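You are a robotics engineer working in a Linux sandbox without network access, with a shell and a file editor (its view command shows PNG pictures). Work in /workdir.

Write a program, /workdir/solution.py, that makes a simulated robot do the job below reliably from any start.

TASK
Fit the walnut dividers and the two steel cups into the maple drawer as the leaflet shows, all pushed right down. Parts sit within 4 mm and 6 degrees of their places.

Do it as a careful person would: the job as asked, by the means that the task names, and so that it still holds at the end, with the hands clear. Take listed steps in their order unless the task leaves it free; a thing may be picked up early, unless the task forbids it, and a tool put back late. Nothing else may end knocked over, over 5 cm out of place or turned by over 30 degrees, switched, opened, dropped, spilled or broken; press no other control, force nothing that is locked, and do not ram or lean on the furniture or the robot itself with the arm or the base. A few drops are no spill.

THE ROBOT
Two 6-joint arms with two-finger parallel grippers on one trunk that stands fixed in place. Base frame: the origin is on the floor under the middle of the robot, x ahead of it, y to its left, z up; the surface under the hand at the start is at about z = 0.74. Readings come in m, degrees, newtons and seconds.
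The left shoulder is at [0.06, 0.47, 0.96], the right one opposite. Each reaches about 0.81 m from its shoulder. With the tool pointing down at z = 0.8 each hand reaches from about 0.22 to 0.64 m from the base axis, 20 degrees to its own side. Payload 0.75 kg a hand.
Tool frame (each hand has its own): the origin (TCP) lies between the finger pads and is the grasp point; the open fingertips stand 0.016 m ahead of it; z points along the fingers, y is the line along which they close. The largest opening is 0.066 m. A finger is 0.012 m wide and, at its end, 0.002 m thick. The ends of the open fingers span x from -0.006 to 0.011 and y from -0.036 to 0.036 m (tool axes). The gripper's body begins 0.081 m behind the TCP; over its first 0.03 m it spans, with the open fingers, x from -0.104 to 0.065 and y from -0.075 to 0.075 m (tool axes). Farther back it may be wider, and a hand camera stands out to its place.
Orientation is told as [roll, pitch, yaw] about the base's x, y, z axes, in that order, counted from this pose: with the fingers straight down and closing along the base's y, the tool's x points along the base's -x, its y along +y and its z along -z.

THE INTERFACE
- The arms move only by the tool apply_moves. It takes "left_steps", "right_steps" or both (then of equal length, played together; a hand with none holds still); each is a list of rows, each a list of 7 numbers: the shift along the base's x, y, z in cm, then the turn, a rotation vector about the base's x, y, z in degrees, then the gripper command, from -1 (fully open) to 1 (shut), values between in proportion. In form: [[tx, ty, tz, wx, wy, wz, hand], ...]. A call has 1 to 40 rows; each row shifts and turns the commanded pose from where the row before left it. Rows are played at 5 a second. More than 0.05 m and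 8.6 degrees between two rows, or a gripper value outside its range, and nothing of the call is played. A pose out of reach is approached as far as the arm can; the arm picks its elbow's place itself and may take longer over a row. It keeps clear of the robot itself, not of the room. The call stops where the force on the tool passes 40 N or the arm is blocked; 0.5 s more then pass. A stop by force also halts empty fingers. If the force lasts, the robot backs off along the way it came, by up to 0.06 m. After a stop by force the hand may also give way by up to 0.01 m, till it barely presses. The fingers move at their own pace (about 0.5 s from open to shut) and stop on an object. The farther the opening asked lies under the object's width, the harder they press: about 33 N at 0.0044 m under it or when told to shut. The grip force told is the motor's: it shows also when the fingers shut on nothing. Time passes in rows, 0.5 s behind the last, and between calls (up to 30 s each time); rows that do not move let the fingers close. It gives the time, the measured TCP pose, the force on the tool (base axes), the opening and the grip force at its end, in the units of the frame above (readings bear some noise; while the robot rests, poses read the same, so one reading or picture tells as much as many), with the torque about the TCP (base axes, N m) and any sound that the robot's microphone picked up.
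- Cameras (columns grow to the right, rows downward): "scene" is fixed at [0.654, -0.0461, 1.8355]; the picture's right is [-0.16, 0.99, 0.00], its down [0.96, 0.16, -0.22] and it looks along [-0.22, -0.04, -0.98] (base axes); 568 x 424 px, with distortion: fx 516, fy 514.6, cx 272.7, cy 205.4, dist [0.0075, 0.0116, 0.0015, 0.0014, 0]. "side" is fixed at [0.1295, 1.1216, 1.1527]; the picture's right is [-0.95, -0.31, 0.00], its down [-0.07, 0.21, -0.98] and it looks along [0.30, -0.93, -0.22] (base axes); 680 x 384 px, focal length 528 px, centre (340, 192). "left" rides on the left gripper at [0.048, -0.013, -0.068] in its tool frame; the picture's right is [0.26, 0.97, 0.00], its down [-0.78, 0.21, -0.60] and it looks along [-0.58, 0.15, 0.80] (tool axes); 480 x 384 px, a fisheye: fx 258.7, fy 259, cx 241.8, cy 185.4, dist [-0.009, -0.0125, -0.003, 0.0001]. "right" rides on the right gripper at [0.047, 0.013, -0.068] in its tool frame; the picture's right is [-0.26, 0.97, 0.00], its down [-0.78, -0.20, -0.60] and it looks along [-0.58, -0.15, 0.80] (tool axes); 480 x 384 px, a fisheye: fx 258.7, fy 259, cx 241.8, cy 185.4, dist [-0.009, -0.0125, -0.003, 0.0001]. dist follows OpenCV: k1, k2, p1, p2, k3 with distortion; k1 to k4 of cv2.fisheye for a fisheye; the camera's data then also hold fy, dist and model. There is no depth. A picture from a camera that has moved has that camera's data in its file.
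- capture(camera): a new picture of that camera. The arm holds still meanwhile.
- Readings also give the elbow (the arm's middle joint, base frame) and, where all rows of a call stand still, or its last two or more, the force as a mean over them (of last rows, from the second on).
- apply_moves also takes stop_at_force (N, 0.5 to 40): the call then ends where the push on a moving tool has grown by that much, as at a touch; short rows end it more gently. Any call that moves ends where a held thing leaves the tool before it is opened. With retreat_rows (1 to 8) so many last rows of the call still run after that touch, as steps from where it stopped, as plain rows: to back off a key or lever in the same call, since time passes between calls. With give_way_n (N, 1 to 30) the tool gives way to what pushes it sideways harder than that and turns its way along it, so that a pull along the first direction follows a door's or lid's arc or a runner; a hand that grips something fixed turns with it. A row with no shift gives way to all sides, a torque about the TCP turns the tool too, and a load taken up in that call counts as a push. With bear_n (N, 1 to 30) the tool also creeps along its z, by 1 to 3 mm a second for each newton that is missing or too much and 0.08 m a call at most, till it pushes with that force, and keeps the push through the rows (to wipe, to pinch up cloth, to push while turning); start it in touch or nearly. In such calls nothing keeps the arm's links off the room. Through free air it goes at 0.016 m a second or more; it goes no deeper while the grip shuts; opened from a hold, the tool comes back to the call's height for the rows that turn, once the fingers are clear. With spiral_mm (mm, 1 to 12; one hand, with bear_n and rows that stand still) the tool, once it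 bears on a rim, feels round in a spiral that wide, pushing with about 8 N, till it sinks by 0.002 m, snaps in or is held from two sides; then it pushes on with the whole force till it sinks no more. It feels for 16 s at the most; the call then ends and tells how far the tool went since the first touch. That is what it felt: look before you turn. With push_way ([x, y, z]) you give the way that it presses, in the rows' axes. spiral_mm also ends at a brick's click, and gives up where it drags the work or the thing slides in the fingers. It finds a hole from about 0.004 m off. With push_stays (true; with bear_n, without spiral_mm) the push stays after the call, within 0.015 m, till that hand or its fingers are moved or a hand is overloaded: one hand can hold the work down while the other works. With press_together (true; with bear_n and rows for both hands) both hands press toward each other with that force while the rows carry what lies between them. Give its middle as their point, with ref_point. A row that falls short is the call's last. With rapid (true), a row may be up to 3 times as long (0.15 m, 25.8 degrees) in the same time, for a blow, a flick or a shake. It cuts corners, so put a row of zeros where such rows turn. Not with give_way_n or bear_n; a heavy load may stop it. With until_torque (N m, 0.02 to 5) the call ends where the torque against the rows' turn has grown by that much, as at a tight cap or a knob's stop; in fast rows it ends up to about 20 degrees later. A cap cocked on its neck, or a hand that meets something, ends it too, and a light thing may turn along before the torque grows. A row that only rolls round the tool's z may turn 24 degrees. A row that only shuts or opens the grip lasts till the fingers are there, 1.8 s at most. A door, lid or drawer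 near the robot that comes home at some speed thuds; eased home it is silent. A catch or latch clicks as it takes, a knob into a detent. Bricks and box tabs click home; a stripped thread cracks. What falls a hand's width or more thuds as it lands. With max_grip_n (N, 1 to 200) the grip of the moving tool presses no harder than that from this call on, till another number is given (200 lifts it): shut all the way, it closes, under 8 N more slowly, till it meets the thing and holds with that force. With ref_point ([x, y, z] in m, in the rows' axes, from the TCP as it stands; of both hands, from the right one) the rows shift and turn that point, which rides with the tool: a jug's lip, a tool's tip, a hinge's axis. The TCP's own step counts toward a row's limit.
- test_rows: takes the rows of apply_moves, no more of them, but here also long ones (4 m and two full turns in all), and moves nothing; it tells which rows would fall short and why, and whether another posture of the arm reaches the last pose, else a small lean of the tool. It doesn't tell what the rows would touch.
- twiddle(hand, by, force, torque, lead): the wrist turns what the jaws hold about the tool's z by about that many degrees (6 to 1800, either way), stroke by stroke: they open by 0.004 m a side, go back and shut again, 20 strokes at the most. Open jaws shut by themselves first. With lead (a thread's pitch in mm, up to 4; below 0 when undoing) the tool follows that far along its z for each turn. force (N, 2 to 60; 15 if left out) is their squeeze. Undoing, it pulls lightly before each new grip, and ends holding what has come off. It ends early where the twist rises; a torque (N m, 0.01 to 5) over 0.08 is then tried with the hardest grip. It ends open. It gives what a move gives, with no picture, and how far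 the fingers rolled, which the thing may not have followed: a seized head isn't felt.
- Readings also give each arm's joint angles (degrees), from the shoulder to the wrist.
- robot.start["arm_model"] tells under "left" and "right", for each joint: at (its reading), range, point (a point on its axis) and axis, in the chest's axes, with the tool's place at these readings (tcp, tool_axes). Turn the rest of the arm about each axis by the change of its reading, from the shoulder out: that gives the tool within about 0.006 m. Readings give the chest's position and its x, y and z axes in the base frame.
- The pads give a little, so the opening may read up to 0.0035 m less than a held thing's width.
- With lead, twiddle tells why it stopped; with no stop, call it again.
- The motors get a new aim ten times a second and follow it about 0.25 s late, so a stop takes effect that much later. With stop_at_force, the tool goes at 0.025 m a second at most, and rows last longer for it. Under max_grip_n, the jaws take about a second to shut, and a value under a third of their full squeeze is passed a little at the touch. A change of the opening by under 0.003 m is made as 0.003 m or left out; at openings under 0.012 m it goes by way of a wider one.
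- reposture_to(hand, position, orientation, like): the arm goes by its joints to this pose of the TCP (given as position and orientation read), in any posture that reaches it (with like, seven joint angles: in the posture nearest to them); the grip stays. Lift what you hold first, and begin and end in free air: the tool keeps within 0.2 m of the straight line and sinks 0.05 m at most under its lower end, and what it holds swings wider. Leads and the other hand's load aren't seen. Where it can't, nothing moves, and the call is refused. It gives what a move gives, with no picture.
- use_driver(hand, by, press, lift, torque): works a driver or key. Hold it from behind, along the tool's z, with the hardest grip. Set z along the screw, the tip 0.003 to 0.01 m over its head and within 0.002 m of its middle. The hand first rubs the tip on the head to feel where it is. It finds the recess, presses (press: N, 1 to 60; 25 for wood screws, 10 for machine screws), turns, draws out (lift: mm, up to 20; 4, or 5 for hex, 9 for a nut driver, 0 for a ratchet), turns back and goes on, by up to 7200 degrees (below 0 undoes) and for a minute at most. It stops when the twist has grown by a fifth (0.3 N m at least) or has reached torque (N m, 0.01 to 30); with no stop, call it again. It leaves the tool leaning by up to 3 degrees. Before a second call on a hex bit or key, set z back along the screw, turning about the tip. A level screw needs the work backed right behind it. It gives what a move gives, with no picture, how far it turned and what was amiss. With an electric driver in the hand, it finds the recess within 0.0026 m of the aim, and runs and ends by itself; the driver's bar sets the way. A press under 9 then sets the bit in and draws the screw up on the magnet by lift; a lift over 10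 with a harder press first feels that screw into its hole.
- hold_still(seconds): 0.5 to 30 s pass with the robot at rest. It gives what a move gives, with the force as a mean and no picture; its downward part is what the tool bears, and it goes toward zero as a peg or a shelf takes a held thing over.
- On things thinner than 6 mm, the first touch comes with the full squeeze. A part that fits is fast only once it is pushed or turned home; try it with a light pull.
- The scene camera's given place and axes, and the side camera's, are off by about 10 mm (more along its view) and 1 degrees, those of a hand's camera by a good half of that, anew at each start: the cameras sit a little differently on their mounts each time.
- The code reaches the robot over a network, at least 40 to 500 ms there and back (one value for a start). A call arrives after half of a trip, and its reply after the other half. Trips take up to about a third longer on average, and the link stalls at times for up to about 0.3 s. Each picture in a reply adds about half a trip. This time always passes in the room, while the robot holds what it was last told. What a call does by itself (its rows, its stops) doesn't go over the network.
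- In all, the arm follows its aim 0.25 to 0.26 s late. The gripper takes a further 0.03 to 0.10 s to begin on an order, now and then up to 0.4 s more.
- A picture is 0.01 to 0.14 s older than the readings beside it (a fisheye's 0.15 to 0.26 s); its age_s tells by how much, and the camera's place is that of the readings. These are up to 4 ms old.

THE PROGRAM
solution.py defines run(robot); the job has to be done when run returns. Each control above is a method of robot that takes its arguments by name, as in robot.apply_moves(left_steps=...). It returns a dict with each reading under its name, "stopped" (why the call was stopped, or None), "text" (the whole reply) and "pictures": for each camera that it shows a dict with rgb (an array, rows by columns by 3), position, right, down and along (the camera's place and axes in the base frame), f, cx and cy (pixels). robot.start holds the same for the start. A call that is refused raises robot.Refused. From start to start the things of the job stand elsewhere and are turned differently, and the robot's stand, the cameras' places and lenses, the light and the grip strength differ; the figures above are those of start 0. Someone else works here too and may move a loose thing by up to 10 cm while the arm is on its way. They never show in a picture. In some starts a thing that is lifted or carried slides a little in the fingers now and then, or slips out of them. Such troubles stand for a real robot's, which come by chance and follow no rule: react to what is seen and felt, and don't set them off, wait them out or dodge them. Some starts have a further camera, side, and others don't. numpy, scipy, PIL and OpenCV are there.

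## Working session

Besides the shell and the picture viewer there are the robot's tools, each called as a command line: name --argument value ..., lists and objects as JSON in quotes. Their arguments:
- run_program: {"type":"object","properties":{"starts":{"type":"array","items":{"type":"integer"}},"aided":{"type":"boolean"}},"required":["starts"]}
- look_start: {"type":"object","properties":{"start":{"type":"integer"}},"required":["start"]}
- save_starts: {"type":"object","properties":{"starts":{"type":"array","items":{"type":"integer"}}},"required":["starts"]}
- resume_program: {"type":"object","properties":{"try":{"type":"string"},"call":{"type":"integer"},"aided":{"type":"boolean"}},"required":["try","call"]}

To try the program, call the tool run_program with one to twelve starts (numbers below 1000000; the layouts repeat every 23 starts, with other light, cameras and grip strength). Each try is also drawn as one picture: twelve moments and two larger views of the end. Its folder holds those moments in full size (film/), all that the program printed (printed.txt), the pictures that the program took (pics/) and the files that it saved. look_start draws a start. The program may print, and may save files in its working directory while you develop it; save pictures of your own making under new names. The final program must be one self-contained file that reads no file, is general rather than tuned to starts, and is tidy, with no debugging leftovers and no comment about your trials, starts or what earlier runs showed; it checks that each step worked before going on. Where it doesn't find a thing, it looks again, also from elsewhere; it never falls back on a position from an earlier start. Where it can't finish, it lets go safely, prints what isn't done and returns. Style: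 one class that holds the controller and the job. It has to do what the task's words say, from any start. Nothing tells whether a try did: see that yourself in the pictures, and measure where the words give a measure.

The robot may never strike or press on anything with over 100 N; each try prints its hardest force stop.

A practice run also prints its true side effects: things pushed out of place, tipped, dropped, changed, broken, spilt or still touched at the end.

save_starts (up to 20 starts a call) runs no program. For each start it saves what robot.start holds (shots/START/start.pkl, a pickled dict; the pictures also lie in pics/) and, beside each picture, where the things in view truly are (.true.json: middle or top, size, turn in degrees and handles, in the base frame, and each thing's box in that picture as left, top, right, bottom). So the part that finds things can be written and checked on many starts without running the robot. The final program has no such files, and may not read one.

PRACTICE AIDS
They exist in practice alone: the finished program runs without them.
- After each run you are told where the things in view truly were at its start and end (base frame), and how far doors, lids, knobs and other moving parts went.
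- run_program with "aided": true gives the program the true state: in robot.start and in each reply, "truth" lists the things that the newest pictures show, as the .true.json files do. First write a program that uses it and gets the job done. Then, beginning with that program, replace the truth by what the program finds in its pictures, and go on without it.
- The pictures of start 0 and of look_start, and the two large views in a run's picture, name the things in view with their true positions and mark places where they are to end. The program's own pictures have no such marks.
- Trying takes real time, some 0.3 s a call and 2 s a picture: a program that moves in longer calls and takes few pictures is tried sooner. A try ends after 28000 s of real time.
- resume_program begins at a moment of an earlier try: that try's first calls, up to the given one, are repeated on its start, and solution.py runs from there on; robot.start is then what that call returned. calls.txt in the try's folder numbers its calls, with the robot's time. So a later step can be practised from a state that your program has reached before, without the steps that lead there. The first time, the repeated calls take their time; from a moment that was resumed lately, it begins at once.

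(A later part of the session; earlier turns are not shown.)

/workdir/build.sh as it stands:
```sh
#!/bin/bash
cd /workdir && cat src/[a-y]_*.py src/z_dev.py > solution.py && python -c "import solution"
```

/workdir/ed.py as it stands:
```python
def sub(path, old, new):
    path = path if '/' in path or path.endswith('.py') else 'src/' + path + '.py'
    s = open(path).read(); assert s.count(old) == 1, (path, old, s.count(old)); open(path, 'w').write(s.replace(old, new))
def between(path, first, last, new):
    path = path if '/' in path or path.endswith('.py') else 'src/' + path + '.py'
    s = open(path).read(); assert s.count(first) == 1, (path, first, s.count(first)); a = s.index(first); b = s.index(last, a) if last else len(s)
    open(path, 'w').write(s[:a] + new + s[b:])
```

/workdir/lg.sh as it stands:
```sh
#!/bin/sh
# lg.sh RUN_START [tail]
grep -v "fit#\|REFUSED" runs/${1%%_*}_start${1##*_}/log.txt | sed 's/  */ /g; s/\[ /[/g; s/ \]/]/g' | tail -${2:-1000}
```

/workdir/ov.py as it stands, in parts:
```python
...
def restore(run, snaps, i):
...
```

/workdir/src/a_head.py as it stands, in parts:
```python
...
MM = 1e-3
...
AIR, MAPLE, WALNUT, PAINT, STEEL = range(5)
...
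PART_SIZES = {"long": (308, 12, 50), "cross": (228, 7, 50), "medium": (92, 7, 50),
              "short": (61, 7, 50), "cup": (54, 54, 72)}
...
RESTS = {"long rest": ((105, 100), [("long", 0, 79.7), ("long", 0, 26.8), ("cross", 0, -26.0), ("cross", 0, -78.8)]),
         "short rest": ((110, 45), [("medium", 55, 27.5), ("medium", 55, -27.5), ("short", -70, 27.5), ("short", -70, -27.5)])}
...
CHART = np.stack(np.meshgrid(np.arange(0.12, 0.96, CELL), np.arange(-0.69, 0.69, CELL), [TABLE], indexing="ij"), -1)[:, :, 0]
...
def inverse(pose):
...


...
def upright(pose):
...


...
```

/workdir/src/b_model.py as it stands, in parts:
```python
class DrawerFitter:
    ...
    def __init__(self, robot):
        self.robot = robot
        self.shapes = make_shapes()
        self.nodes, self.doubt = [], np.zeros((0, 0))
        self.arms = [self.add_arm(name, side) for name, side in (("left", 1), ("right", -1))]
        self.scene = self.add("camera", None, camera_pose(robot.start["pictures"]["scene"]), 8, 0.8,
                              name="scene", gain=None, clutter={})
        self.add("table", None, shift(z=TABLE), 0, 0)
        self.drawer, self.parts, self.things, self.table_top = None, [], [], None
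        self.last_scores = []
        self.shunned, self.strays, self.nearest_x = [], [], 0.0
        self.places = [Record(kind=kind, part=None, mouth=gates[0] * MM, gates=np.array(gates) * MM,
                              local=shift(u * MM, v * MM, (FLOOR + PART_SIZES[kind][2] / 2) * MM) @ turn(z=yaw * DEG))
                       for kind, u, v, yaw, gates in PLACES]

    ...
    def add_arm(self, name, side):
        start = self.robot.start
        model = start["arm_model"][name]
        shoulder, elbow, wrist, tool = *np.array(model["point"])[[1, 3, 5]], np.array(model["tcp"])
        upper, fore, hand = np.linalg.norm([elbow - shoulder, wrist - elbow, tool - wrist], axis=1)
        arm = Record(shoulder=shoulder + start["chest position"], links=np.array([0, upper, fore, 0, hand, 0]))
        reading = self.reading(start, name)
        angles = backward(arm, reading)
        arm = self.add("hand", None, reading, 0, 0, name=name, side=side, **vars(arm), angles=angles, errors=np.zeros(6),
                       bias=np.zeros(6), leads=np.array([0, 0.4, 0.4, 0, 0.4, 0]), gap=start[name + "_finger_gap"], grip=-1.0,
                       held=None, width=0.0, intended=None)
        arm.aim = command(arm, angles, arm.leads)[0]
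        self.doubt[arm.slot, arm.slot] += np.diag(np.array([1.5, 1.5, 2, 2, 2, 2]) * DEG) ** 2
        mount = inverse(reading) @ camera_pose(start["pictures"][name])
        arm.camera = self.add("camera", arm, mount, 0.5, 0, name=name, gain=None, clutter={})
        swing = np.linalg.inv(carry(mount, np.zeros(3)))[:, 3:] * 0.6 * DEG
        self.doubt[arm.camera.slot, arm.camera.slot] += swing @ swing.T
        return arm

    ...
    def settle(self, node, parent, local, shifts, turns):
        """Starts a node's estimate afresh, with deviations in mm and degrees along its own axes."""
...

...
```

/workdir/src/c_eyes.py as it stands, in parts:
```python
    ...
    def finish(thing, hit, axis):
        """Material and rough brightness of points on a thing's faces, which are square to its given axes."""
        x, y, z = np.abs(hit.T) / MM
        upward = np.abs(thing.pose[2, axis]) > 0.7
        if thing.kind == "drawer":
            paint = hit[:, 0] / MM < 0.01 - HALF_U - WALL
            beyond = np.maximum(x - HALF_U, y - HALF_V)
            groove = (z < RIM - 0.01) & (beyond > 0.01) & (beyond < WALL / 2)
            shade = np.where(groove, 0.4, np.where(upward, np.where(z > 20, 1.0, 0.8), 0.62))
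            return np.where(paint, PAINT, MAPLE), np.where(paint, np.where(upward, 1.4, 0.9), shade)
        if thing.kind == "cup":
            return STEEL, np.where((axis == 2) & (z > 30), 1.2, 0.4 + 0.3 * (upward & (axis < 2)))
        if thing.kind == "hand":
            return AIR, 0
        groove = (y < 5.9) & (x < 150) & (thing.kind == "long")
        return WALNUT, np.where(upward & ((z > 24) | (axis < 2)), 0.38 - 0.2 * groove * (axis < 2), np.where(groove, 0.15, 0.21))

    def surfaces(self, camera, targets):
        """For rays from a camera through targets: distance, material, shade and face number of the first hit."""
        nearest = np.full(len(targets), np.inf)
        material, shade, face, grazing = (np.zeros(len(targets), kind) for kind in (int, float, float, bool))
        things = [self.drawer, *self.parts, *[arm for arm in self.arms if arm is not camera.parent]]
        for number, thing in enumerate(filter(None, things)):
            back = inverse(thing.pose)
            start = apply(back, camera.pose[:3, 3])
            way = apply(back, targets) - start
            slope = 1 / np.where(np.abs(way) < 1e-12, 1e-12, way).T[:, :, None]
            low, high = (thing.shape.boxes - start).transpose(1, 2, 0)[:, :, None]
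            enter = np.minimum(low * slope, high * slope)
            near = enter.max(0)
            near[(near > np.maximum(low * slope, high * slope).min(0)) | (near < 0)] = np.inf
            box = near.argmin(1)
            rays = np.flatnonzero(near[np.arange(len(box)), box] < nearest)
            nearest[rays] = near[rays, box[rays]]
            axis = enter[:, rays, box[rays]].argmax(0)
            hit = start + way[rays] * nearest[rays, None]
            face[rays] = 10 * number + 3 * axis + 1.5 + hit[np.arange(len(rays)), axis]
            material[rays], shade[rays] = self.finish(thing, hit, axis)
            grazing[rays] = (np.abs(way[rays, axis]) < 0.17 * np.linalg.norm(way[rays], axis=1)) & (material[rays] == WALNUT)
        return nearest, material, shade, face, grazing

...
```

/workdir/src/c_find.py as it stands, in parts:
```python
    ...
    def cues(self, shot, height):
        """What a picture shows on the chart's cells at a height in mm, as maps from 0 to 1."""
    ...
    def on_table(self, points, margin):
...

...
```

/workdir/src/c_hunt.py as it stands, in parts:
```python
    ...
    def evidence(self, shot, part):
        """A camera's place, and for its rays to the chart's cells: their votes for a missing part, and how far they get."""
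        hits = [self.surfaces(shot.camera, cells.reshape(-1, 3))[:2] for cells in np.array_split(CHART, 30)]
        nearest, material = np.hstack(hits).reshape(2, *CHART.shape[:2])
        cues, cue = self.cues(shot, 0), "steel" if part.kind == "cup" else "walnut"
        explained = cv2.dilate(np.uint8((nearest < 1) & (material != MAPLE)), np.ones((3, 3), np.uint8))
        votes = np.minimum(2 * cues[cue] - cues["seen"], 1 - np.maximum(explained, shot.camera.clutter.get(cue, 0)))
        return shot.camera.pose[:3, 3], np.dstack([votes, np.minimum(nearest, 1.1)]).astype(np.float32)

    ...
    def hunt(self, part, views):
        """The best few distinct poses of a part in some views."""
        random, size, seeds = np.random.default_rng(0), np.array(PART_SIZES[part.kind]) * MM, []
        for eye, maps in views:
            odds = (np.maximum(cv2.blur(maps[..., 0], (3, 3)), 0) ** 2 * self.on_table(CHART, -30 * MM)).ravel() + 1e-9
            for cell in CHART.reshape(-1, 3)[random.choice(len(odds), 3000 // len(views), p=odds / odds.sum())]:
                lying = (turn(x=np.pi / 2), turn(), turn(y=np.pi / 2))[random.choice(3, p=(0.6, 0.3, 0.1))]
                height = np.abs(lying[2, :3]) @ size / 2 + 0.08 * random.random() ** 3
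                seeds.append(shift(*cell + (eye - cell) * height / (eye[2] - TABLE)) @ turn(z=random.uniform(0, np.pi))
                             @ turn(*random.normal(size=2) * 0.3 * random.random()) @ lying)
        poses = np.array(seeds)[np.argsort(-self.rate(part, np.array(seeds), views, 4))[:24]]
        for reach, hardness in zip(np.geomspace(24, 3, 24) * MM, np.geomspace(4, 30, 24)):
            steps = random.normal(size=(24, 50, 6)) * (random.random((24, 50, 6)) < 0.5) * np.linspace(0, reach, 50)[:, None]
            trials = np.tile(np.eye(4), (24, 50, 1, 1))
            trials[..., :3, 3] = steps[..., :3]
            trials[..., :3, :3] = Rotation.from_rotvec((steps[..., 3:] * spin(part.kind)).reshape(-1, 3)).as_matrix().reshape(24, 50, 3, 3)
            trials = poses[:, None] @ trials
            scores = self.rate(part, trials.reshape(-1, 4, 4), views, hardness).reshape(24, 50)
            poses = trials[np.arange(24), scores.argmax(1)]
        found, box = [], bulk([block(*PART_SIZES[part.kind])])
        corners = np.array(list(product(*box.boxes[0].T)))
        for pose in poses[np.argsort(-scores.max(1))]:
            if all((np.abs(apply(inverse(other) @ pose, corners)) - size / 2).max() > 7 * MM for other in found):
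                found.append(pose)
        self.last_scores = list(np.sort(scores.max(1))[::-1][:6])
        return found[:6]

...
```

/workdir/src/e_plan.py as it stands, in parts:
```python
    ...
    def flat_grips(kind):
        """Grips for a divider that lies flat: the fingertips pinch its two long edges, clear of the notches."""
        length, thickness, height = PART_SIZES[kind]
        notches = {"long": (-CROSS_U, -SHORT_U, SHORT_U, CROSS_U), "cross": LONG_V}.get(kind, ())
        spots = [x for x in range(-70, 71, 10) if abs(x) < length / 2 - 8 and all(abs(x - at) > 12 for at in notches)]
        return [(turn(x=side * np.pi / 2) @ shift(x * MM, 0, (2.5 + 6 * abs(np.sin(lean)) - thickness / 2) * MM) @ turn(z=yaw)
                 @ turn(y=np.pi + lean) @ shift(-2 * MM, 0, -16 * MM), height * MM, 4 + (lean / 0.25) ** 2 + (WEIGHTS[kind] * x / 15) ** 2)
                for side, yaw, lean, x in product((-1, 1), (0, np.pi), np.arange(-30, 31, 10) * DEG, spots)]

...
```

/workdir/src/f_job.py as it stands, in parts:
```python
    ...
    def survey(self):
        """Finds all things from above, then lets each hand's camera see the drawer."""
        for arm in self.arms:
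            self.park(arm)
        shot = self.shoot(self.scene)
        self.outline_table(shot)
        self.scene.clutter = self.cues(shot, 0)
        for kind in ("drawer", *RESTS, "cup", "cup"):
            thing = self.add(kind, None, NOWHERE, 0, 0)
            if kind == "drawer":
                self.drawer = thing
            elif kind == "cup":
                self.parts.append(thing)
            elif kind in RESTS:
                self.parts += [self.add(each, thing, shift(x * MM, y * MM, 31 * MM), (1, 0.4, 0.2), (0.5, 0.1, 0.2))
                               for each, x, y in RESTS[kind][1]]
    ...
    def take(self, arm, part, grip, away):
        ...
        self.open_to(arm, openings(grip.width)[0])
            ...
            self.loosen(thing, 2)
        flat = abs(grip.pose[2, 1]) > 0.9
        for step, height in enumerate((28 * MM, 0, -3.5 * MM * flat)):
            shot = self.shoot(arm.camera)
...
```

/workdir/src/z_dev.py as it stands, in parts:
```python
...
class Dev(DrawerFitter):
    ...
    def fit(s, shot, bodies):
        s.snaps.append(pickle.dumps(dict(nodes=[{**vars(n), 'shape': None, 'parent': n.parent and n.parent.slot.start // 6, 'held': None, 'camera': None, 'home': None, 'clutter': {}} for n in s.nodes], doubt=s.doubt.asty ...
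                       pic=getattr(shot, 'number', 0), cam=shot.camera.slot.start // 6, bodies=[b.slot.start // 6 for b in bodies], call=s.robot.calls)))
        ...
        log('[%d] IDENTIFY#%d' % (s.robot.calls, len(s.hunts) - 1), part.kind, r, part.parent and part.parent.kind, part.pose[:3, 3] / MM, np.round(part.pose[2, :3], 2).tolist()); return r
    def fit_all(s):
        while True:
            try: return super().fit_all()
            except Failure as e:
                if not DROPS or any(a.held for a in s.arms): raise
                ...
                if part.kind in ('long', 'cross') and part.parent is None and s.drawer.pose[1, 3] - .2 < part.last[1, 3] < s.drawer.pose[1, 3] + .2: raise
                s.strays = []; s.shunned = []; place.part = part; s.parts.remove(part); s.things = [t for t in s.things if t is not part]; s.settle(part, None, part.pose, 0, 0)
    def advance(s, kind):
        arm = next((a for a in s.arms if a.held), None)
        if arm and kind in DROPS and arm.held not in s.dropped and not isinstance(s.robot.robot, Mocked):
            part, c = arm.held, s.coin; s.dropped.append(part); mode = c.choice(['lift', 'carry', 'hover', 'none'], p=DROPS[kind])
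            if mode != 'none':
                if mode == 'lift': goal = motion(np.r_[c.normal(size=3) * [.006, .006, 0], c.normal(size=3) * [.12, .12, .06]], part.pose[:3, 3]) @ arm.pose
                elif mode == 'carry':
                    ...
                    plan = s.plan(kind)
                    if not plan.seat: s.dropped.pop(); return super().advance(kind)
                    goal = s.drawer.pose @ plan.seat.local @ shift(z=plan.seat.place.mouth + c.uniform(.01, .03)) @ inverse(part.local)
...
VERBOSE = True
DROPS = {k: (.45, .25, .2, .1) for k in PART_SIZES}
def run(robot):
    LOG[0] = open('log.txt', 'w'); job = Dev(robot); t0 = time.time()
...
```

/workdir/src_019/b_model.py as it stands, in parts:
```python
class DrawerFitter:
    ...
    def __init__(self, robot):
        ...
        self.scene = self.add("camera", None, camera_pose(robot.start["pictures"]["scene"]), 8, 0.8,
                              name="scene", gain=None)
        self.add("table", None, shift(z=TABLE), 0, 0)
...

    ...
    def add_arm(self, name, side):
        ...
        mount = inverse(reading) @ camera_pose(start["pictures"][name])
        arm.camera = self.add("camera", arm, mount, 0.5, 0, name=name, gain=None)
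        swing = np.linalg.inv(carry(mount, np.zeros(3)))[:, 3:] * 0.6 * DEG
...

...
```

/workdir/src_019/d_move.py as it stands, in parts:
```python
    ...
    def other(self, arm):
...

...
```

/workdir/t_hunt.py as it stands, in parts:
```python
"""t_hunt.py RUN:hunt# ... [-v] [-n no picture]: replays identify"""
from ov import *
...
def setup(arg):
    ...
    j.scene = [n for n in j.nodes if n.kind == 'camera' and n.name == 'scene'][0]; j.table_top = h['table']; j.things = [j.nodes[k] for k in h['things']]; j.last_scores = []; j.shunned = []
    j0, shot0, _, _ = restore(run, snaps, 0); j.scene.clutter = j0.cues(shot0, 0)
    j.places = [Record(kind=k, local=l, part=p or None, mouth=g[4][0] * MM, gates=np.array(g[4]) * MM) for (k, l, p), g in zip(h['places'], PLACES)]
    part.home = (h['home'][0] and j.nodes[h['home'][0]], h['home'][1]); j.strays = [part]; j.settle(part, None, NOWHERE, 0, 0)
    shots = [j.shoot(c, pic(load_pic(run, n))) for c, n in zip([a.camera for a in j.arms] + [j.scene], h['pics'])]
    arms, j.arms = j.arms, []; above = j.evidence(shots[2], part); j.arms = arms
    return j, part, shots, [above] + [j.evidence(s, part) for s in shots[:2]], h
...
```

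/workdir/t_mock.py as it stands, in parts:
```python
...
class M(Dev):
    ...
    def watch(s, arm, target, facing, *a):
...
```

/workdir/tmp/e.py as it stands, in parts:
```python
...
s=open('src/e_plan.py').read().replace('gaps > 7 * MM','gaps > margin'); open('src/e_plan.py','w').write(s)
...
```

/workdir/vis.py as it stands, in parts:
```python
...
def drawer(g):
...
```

```bash
cd /workdir; export OMP_NUM_THREADS=1 OPENBLAS_NUM_THREADS=1; python - <<'E'
from ed import *
sub('b_model', 'name="scene", gain=None, clutter={})', 'name="scene", gain=None)')
sub('b_model', 'name=name, gain=None, clutter={})', 'name=name, gain=None)')
sub('f_job', "        self.scene.clutter = self.cues(shot, 0)\n", "")
sub('c_eyes', "def surfaces(self, camera, targets):", "def surfaces(self, camera, targets, more=()):")
sub('c_eyes', "things = [self.drawer, *self.parts, *[arm for arm in self.arms if arm is not camera.parent]]", "things = [self.drawer, *self.parts, *more, camera.parent and self.other(camera.parent)]")
sub('c_eyes', '''        if thing.kind == "hand":
            return AIR, 0''', '''        if thing.kind not in PART_SIZES:
            return MAPLE if thing.kind in RESTS else AIR, 0''')
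sub('c_hunt', "cells.reshape(-1, 3))[:2]", "cells.reshape(-1, 3), more)[:2]")
sub('c_hunt', "        hits = [", "        more = [thing for thing in self.things if thing.kind in (\"leaflet\", *RESTS)]\n        hits = [")
sub('c_hunt', '''        explained = cv2.dilate(np.uint8((nearest < 1) & (material != MAPLE)), np.ones((3, 3), np.uint8))
        votes = np.minimum(2 * cues[cue] - cues["seen"], 1 - np.maximum(explained, shot.camera.clutter.get(cue, 0)))
''', '''        plain = np.where(nearest < 1, material == MAPLE, self.on_table(CHART, 5 * MM))
        votes = np.minimum(2 * cues[cue] - cues["seen"], cv2.erode(np.uint8(plain), np.ones((3, 3), np.uint8)))
''')
sub('c_hunt', " ** 2 * self.on_table(CHART, -30 * MM)).ravel()", " ** 2).ravel()")
sub('c_hunt', "odds = (np.maximum(cv2.blur(maps[..., 0], (3, 3)), 0) ** 2).ravel()", "odds = np.maximum(cv2.blur(maps[..., 0], (3, 3)), 0).ravel() ** 2")
sub('c_hunt', "            for arm in self.arms:\n                self.watch(", "            for arm in sorted(self.arms, key=lambda arm: arm.side * guess[1, 3]):\n                self.watch(")
sub('e_plan', "(2.5 + 6 * abs(np.sin(lean)) - thickness / 2)", "(5 + 6 * abs(np.sin(lean)) - thickness / 2)")
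sub('f_job', "-3.5 * MM * flat", "-6 * MM * flat")
sub('z_dev', ", 'clutter': {}}", "}")
sub('z_dev', "s.parts.remove(part); s.things = [t for t in s.things if t is not part]; s.settle(part, None, part.pose, 0, 0)", "s.things = [t for t in s.things if t is not part]; s.settle(part, s.drawer, inverse(s.drawer.pose) @ part.pose, 0, 0)")
sub('z_dev', "    def fit_all(s):\n", '''    def fit_all(s):
        if ONLY:
            for p in s.places: p.part = p.kind != ONLY and s.drawer
''')
sub('z_dev', "s.dropped.append(part); mode", "s.dropped.append(part); s.again = getattr(s, 'again', 0) + 1; s.dropped = s.dropped * (s.again > AGAIN); s.pause = True; mode")
sub('z_dev', "if arm and kind in DROPS and arm.held not in s.dropped and", "if arm and kind in DROPS and arm.held not in s.dropped and upright(arm.held.pose) and")
sub('z_dev', "s.dropped.pop(); return", "s.dropped = s.dropped[:-1]; return")
sub('z_dev', "[.12, .12, .06]]", "[TILT, TILT, .06]]")
sub('z_dev', "DROPS = {k: (.45, .25, .2, .1) for k in PART_SIZES}\n", "DROPS, ONLY, AGAIN, TILT = {'cup': (.9, .1, 0, 0)}, 'cup', 5, .4\n")
sub('t_hunt.py', "    j0, shot0, _, _ = restore(run, snaps, 0); j.scene.clutter = j0.cues(shot0, 0)\n", "")
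sub('t_hunt.py', "arms, j.arms = j.arms, []; above = j.evidence(shots[2], part); j.arms = arms", "above = j.evidence(shots[2], part)")
E
./build.sh; python t_hunt.py 020_148:0 020_148:1 020_148:2 020_148:3 020_148:5 020_148:6 020_148:7 020_148:9 020_148:10 020_148:35 020_148:37 020_140:0 020_140:1 020_140:8 -n | grep -v "^    \["
```

```text
020_148:0 scene guess [ 514.3 -338.1  769.3] 0.97
[0] IDENTIFY#0 long True None [ 516.  -338.7  765. ] [0.0, 1.0, 0.01]
020_148:1 scene guess [ 517.8 -430.4  771. ] 0.28
[0] IDENTIFY#0 cross True None [ 517.  -429.8  768.8] [-0.01, -0.0, 1.0]
020_148:2 scene guess [ 486.6 -277.1  764.9] 0.22
[0] IDENTIFY#0 cross True None [ 483.4 -276.6  765.1] [-0.0, 0.0, 1.0]
020_148:3 scene guess [488.5 222.6 758.6] 0.86
[0] IDENTIFY#0 medium True None [488.  221.2 759.7] [0.23, 0.97, -0.02]
020_148:5 scene guess [518.4 183.  770.8] 0.17
[0] IDENTIFY#0 medium True None [521.8 182.7 772.8] [0.07, -0.28, 0.96]
020_148:6 scene guess [518.4 183.  770.8] 0.17
[0] IDENTIFY#0 medium True None [521.7 182.7 773.2] [0.07, -0.3, 0.95]
020_148:7 scene guess [405.9  67.7 740. ] 0.15
[0] IDENTIFY#0 short False None [    0.     0. -1000.] [0.0, 0.0, 1.0]
020_148:9 scene guess [391.7 154.8 746.4] 0.68
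[0] IDENTIFY#0 short True None [391.5 153.3 746.6] [-0.04, -1.0, 0.03]
020_148:10 scene guess [391.7 154.7 746.9] 0.68
[0] IDENTIFY#0 short True None [391.8 153.4 745.5] [0.0, -0.99, 0.13]
020_148:35 scene guess [ 576.3 -212.2  765.6] 0.31
[0] IDENTIFY#0 cup False None [    0.     0. -1000.] [0.0, 0.0, 1.0]
020_148:37 scene guess [ 573.4 -210.4  761.3] 0.31
[0] IDENTIFY#0 cup False None [    0.     0. -1000.] [0.0, 0.0, 1.0]
020_140:0 scene guess [ 474.9 -123.2  803.6] 0.93
[0] IDENTIFY#0 long True None [ 480.6 -123.9  795.9] [-0.25, 0.96, -0.11]
020_140:1 scene guess [ 491.1 -362.9  766.2] 0.97
[0] IDENTIFY#0 long True None [ 491.4 -360.9  766.1] [0.0, -1.0, 0.02]
020_140:8 scene guess [ 488.  -443.5  772.2] 0.18
[0] IDENTIFY#0 cross True long rest [ 487.4 -447.   771.2] [-0.0, -0.05, 1.0]
```

run_program --starts '[141,143,145,151]'

```text
start 141: the program ran to its end; ended at 564 s after 181 calls; force stops 0; side effects: none; picture: runs/021_start141/film.png
truly, at the start (base frame, m): maple drawer middle [0.501, 0.003, 0.79], turned -91.0 degrees; long divider middle [0.477, -0.278, 0.771], turned 1.0 degrees; notched cross divider middle [0.478, -0.384, 0.771], turned 1.0 degrees; medium divider middle [0.502, 0.239, 0.771], turned 1.0 degrees; short divider middle [0.378, 0.237, 0.771], turned 1.0 degrees; square steel cup middle [0.624, 0.241, 0.776], turned -12.0 degrees; long divider middle [0.478, -0.331, 0.771], turned 1.0 degrees; notched cross divider middle [0.479, -0.437, 0.771], turned 1.0 degrees; medium divider middle [0.502, 0.294, 0.771], turned 1.0 degrees; short divider middle [0.377, 0.292, 0.771], turned 1.0 degrees; square steel cup middle [0.632, 0.339, 0.776], turned 120.0 degrees; short divider rest middle [0.447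, 0.266, 0.749], turned -89.0 degrees; long divider rest middle [0.478, -0.358, 0.749], turned -89.0 degrees
truly, at the end (base frame, m): maple drawer middle [0.501, 0.003, 0.79], turned -91.0 degrees; long divider middle [0.477, -0.278, 0.771], turned 1.0 degrees; notched cross divider middle [0.478, -0.384, 0.771], turned 1.0 degrees; medium divider middle [0.502, 0.239, 0.771], turned 1.0 degrees; short divider middle [0.378, 0.237, 0.771], turned 1.0 degrees; square steel cup middle [0.419, 0.11, 0.785], turned 89.0 degrees; long divider middle [0.478, -0.331, 0.771], turned 1.0 degrees; notched cross divider middle [0.479, -0.437, 0.771], turned 1.0 degrees; medium divider middle [0.502, 0.294, 0.771], turned 1.0 degrees; short divider middle [0.377, 0.292, 0.771], turned 1.0 degrees; square steel cup middle [0.418, -0.135, 0.785], turned 179.0 degrees
dropped for a test; looking again
the steel cup has left the left hand
the steel cup is not where it should be; looking again
dropped for a test; looking again
the steel cup has left the left hand
placed 10 sim 564 real 576 cpu 125 pics 74

start 143: the program ran to its end; ended at 884 s after 185 calls; force stops 0; side effects: none; picture: runs/021_start143/film.png
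truly, at the start (base frame, m): maple drawer middle [0.389, 0.06, 0.79], turned -92.0 degrees; long divider middle [0.422, -0.181, 0.771], turned 3.0 degrees; notched cross divider middle [0.427, -0.287, 0.771], turned 3.0 degrees; medium divider middle [0.445, 0.292, 0.771], turned 0.0 degrees; short divider middle [0.32, 0.292, 0.771], turned 0.0 degrees; square steel cup middle [0.569, 0.305, 0.776], turned -27.0 degrees; long divider middle [0.425, -0.234, 0.771], turned 3.0 degrees; notched cross divider middle [0.43, -0.34, 0.771], turned 3.0 degrees; medium divider middle [0.445, 0.347, 0.771], turned 0.0 degrees; short divider middle [0.32, 0.347, 0.771], turned 0.0 degrees; square steel cup middle [0.559, 0.397, 0.776], turned -90.0 degrees; short divider rest middle [0.39, 0.32, 0.749], turned -90.0 degrees; long divider rest middle [0.426, -0.261, 0.749], turned -87.0 degrees; drawer leaflet middle [0.728, 0.025, 0.873], turned -90.0 degrees; drawer side strip middle [0.885, 0.35, 0.899], turned 87.0 degrees
truly, at the end (base frame, m): maple drawer middle [0.389, 0.06, 0.79], turned -92.0 degrees; long divider middle [0.422, -0.181, 0.771], turned 3.0 degrees; notched cross divider middle [0.427, -0.287, 0.771], turned 3.0 degrees; medium divider middle [0.445, 0.292, 0.771], turned 0.0 degrees; short divider middle [0.32, 0.292, 0.771], turned 0.0 degrees; square steel cup middle [0.31, 0.169, 0.785], turned 178.0 degrees; long divider middle [0.425, -0.234, 0.771], turned 3.0 degrees; notched cross divider middle [0.43, -0.34, 0.771], turned 3.0 degrees; medium divider middle [0.445, 0.347, 0.771], turned 0.0 degrees; short divider middle [0.32, 0.347, 0.771], turned 0.0 degrees; square steel cup middle [-0.222, 0.864, 0.028], turned -153.0 degrees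; short divider rest middle [0.39, 0.32, 0.749], turned -90.0 degrees
dropped for a test; looking again
the steel cup has left the left hand
no hand can bring the steel cup to its place; looking again
no hand can bring the steel cup to its place; looking again
no hand can bring the steel cup to its place; looking again
no hand can bring the steel cup to its place; looking again
no hand can bring the steel cup to its place; looking again
no hand can bring the steel cup to its place; looking again
no hand can bring the steel cup to its place; looking again
placed 10 sim 884 real 946 cpu 320 pics 82

start 145: the program ran to its end; ended at 366 s after 103 calls; force stops 0; side effects: none; picture: runs/021_start145/film.png
truly, at the start (base frame, m): maple drawer middle [0.417, 0.009, 0.79], turned -92.0 degrees; long divider middle [0.457, -0.276, 0.771], turned -3.0 degrees; notched cross divider middle [0.452, -0.382, 0.771], turned -3.0 degrees; medium divider middle [0.456, 0.244, 0.771], turned -6.0 degrees; short divider middle [0.332, 0.257, 0.771], turned -6.0 degrees; square steel cup middle [0.595, 0.265, 0.776], turned -98.0 degrees; long divider middle [0.454, -0.329, 0.771], turned -3.0 degrees; notched cross divider middle [0.449, -0.435, 0.771], turned -3.0 degrees; medium divider middle [0.462, 0.299, 0.771], turned -6.0 degrees; short divider middle [0.337, 0.312, 0.771], turned -6.0 degrees; square steel cup middle [0.477, 0.39, 0.776], turned 6.0 degrees; short divider rest middle [0.404, 0.277, 0.749], turned -96.0 degrees
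truly, at the end (base frame, m): maple drawer middle [0.417, 0.009, 0.79], turned -92.0 degrees; long divider middle [0.457, -0.276, 0.771], turned -3.0 degrees; notched cross divider middle [0.452, -0.382, 0.771], turned -3.0 degrees; medium divider middle [0.456, 0.244, 0.771], turned -6.0 degrees; short divider middle [0.332, 0.257, 0.771], turned -6.0 degrees; square steel cup middle [0.339, 0.119, 0.785], turned 87.0 degrees; long divider middle [0.454, -0.329, 0.771], turned -3.0 degrees; notched cross divider middle [0.449, -0.435, 0.771], turned -3.0 degrees; medium divider middle [0.462, 0.299, 0.771], turned -6.0 degrees; short divider middle [0.337, 0.312, 0.771], turned -6.0 degrees; square steel cup middle [0.219, 0.936, 0.028], turned -11.0 degrees
dropped for a test; looking again
the steel cup has left the left hand
placed 10 sim 366 real 380 cpu 97 pics 46

start 151: the program ran to its end; ended at 1291 s after 248 calls; force stops 0; side effects: none; picture: runs/021_start151/film.png
truly, at the start (base frame, m): maple drawer middle [0.537, 0.034, 0.79], turned -86.0 degrees; long divider middle [0.531, -0.213, 0.771], turned 11.0 degrees; notched cross divider middle [0.552, -0.317, 0.771], turned 11.0 degrees; medium divider middle [0.54, 0.333, 0.771], turned 6.0 degrees; short divider middle [0.415, 0.32, 0.771], turned 6.0 degrees; square steel cup middle [0.651, 0.298, 0.776], turned 59.0 degrees; long divider middle [0.541, -0.265, 0.771], turned 11.0 degrees; notched cross divider middle [0.562, -0.369, 0.771], turned 11.0 degrees; medium divider middle [0.534, 0.388, 0.771], turned 6.0 degrees; short divider middle [0.41, 0.375, 0.771], turned 6.0 degrees; square steel cup middle [0.663, 0.396, 0.776], turned 71.0 degrees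; short divider rest middle [0.482, 0.355, 0.749], turned -84.0 degrees
truly, at the end (base frame, m): maple drawer middle [0.537, 0.034, 0.79], turned -86.0 degrees; long divider middle [0.531, -0.213, 0.771], turned 11.0 degrees; notched cross divider middle [0.552, -0.317, 0.771], turned 11.0 degrees; medium divider middle [0.54, 0.333, 0.771], turned 6.0 degrees; short divider middle [0.415, 0.32, 0.771], turned 6.0 degrees; square steel cup middle [0.738, 0.356, 0.767], turned 155.0 degrees; long divider middle [0.541, -0.265, 0.771], turned 11.0 degrees; notched cross divider middle [0.562, -0.369, 0.771], turned 11.0 degrees; medium divider middle [0.506, 0.385, 0.771], turned 6.0 degrees; short divider middle [0.41, 0.375, 0.771], turned 6.0 degrees; square steel cup middle [0.091, -0.179, 0.073], turned 30.0 degrees
dropped for a test; looking again
the steel cup has left the left hand
dropped for a test; looking again
the steel cup has left the left hand
the steel cup did not change hands; looking again
the steel cup has left the right hand
no hand can bring the steel cup to its place; looking again
the steel cup is not where it should be; looking again
no hand can bring the steel cup to its place; looking again
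no hand can bring the steel cup to its place; looking again
no hand can bring the steel cup to its place; looking again
no hand can bring the steel cup to its place; looking again
no hand can bring the steel cup to its place; looking again
no hand can bring the steel cup to its place; looking again
no hand can bring the steel cup to its place; looking again
no hand can bring the steel cup to its place; looking again
no hand can bring the steel cup to its place; looking again
placed 10 sim 1261 real 1513 cpu 521 pics 104
```

```bash
cd /workdir; for r in 021_141 021_143 021_145 021_151; do ./lg.sh $r 2000 | grep "PLAN\|IDENT\|DROP\|GIVE\|SETB\|STOP" | grep -v "for a test" | sed 's/SETBACK //; s/divider//' | cut -c1-130 | awk '{k=$0; sub(/^\[[^]]*\] /,"",k); gsub(/#[0-9]+/,"",k); k=substr(k,1,26); c[k]++; if (c[k]<=3 || $2=="DROP") print}' ; echo; done
```

```text
[20 69s] PLAN cup pick cost 0.7 left at=0,26 w=1 lean=-7 cam=+1 lift 0 [-123.3 -83.4]
[31 97s] PLAN cup held cost 0.0 left at=1,26 w=1 lean=-8 cam=+1 lift 0 [-123.3 -83.4]
[59 157s] PLAN cup pick cost 4.8 left at=0,19 w=54 lean=-45 cam=-1 right at=-26,-10 w=1 lean=15 cam=-1
[69] DROP cup lift [627.2 346.4 847.5]
[83] IDENTIFY#0 cup True None [328. -56.9 764.2] [-0.53, 0.84, 0.01]
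[86 257s] PLAN cup pick cost 5.6 left at=0,15 w=54 lean=-67 cam=-1 right at=-0,-26 w=1 lean=-0 cam=+1
[89 271s] the steel cup is not where it should be
[97] IDENTIFY#1 cup True None [625.5 367.6 776.1] [0.0, -0.0, 1.0]
[99 334s] PLAN cup pick cost 5.4 left at=-26,0 w=1 lean=-38 cam=+1 lift 24 [123.3 -83.4]
[111] DROP cup lift [616.7 362.1 841.2]
[122] IDENTIFY#2 cup True None [575.1 383.9 776.1] [0.0, 0.0, 1.0]
[124 422s] PLAN cup pick cost 4.7 left at=0,10 w=54 lean=-68 cam=+1 right at=-0,-26 w=1 lean=-0 cam=+1
[134 444s] PLAN cup held cost 2.8 left at=-0,10 w=54 lean=-67 cam=+1 right at=-0,-26 w=1 lean=-0 cam=+1
[149 485s] PLAN cup held cost 0.0 right at=-0,-26 w=1 lean=-1 cam=+1 lift 0 [123.3 -83.4]

[20 72s] PLAN cup pick cost 0.3 left at=0,26 w=1 lean=0 cam=-1 lift 0 [-123.3 -83.4]
[30 98s] PLAN cup held cost 0.0 left at=-1,26 w=1 lean=-0 cam=-1 lift 0 [-123.3 -83.4]
[61 180s] PLAN cup pick cost 0.6 left at=-5,26 w=1 lean=7 cam=-1 lift 0 [123.3 -83.4]
[72] DROP cup lift [554.6 397.1 844.5]
[86] IDENTIFY#0 cup False None [0. 0. -1000.] [0.0, 0.0, 1.0]
[89] IDENTIFY#1 cup False None [0. 0. -1000.] [0.0, 0.0, 1.0]
[93] IDENTIFY#2 cup True None [416.4 -161.3 762.8] [0.03, 1.0, -0.02]
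[95 328s] no hand can bring the steel cup to its place
[101] IDENTIFY#3 cup False None [0. 0. -1000.] [0.0, 0.0, 1.0]
[109] IDENTIFY#5 cup True None [428.7 -158.1 766.2] [0.16, -0.99, 0.0]
[111 427s] no hand can bring the steel cup to its place
[125] IDENTIFY#8 cup True None [399.6 -157.7 764.2] [0.1, -0.99, 0.04]
[127 526s] no hand can bring the steel cup to its place
[141] IDENTIFY#11 cup True None [452. -155.3 744.] [0.05, -1.0, -0.0]
[157] IDENTIFY#14 cup True None [442.1 -153.6 751.5] [0.16, 0.97, -0.17]
[165] IDENTIFY#15 cup True None [223.7 -28.3 769.5] [-0.0, 1.0, -0.04]
[183] IDENTIFY#18 cup True None [413.9 -153.9 751.1] [0.1, 0.99, -0.05]
GIVE UP a steel cup could not be fitted

[20 71s] PLAN cup pick cost 0.3 left at=0,26 w=1 lean=0 cam=-1 lift 0 [-123.3 -83.4]
[31 97s] PLAN cup held cost 0.0 left at=0,26 w=1 lean=0 cam=-1 lift 0 [-123.3 -83.4]
[59 164s] PLAN cup pick cost 1.9 left at=-26,-5 w=1 lean=30 cam=-1 lift 0 [123.3 -83.4]
[70] DROP cup lift [473. 397.2 841.5]
[84] IDENTIFY#0 cup False None [0. 0. -1000.] [0.0, 0.0, 1.0]
[88] IDENTIFY#1 cup False None [0. 0. -1000.] [0.0, 0.0, 1.0]
[94] IDENTIFY#2 cup False None [0. 0. -1000.] [0.0, 0.0, 1.0]
GIVE UP a steel cup that was dropped or moved was not found

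[22 80s] PLAN cup pick cost 0.8 left at=-26,0 w=1 lean=-23 cam=+1 lift 0 [-123.3 -83.4]
[33] DROP cup lift [662.8 302.9 842.7]
[45] IDENTIFY#0 cup False None [0. 0. -1000.] [0.0, 0.0, 1.0]
[48] IDENTIFY#1 cup False None [0. 0. -1000.] [0.0, 0.0, 1.0]
[53] IDENTIFY#2 cup False None [0. 0. -1000.] [0.0, 0.0, 1.0]
[57] IDENTIFY#3 cup True None [402.7 110.3 757.] [-0.12, -0.99, 0.11]
[60 259s] PLAN cup pick cost 0.8 left at=-26,0 w=1 lean=-23 cam=+1 lift 0 [-123.3 -83.4]
[71] DROP cup lift [702.6 405.4 845.8]
[96] IDENTIFY#7 cup True None [400.3 103.7 768.1] [-0.1, 0.89, -0.45]
[107] IDENTIFY#9 cup True None [616.5 399.1 767.8] [-0.99, -0.04, -0.12]
[109 510s] PLAN cup pick cost 7.2 left at=-19,0 w=54 lean=90 cam=+1 right at=-0,-26 w=1 lean=-7 cam=-1
[118 534s] PLAN cup held cost 2.8 left at=-17,-0 w=54 lean=88 cam=-1 right at=0,26 w=1 lean=7 cam=+1
[132 576s] the steel cup did not change hands
[147] IDENTIFY#11 cup True None [404.4 -84.9 735.7] [-0.93, 0.37, -0.0]
[160 754s] no hand can bring the steel cup to its place
[197] IDENTIFY#22 cup True None [392.5 -107. 783.6] [0.37, 0.17, -0.91]
[199 1001s] PLAN cup pick cost 1.7 right at=5,26 w=1 lean=-23 cam=+1 lift 0 [123.3 -83.4]
[203 1021s] the steel cup is not where it should be
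[222 1138s] no hand can bring the steel cup to its place
GIVE UP a steel cup that was dropped or moved was not found
[238 1234s] no hand can bring the steel cup to its place
GIVE UP a steel cup could not be fitted
```

```bash
cd /workdir; export OMP_NUM_THREADS=1 OPENBLAS_NUM_THREADS=1; python t_hunt.py 021_141:0 021_151:0 021_151:1 021_151:9 | cut -c1-120; python t_hunt.py 021_141:0 021_151:1 021_151:9 021_143:2 -n -v | grep trial | awk -F'[][]' '{split($6,a,", "); m=0; for(i in a) if(a[i]>0.5) m++; if (m>=2) print}'
```

```text
021_141:0 scene guess [ 342.9 -154.7  783.7] 0.98
[0] IDENTIFY#0 cup False None [    0.     0. -1000.] [0.0, 0.0, 1.0]
    [1.79, 1.58, 1.56, 1.54, 1.53, 1.51]
021_151:0 scene guess [ 394.  -102.5  781.6] 0.8
[0] IDENTIFY#0 cup False None [    0.     0. -1000.] [0.0, 0.0, 1.0]
    [1.38, 1.37, 1.37, 1.34, 1.34, 1.31]
021_151:1 scene guess [ 394.2 -102.9  782.2] 0.8
[0] IDENTIFY#0 cup False None [    0.     0. -1000.] [0.0, 0.0, 1.0]
    [1.2, 1.05, 1.02, 0.87, 0.86, 0.85]
021_151:9 scene guess [ 391.6 -102.4  782.3] 0.76
[0] IDENTIFY#0 cup True None [616.3 399.3 768.2] [-0.99, 0.05, 0.13]
    [0.84, 0.68, 0.56, 0.55, 0.53, 0.51]
    fit# trial None [616.3 399.3 768.2] [-0.99, 0.05, 0.13] [0.88, 0.0, 0.62]
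    fit# trial None [616.6 399.1 767.8] [-0.99, -0.03, -0.12] [0.84, 0.0, 0.68]
    fit# trial None [617.2 399.1 767.1] [-0.03, 0.99, -0.1] [0.8, 0.0, 0.66]
    fit# trial None [617.4 398.8 766.9] [-0.04, -0.99, 0.1] [0.81, 0.0, 0.6]
    fit# trial None [ 395.2 -159.3  765.5] [-0.99, -0.13, 0.01] [0.0, 0.54, 0.54]
```

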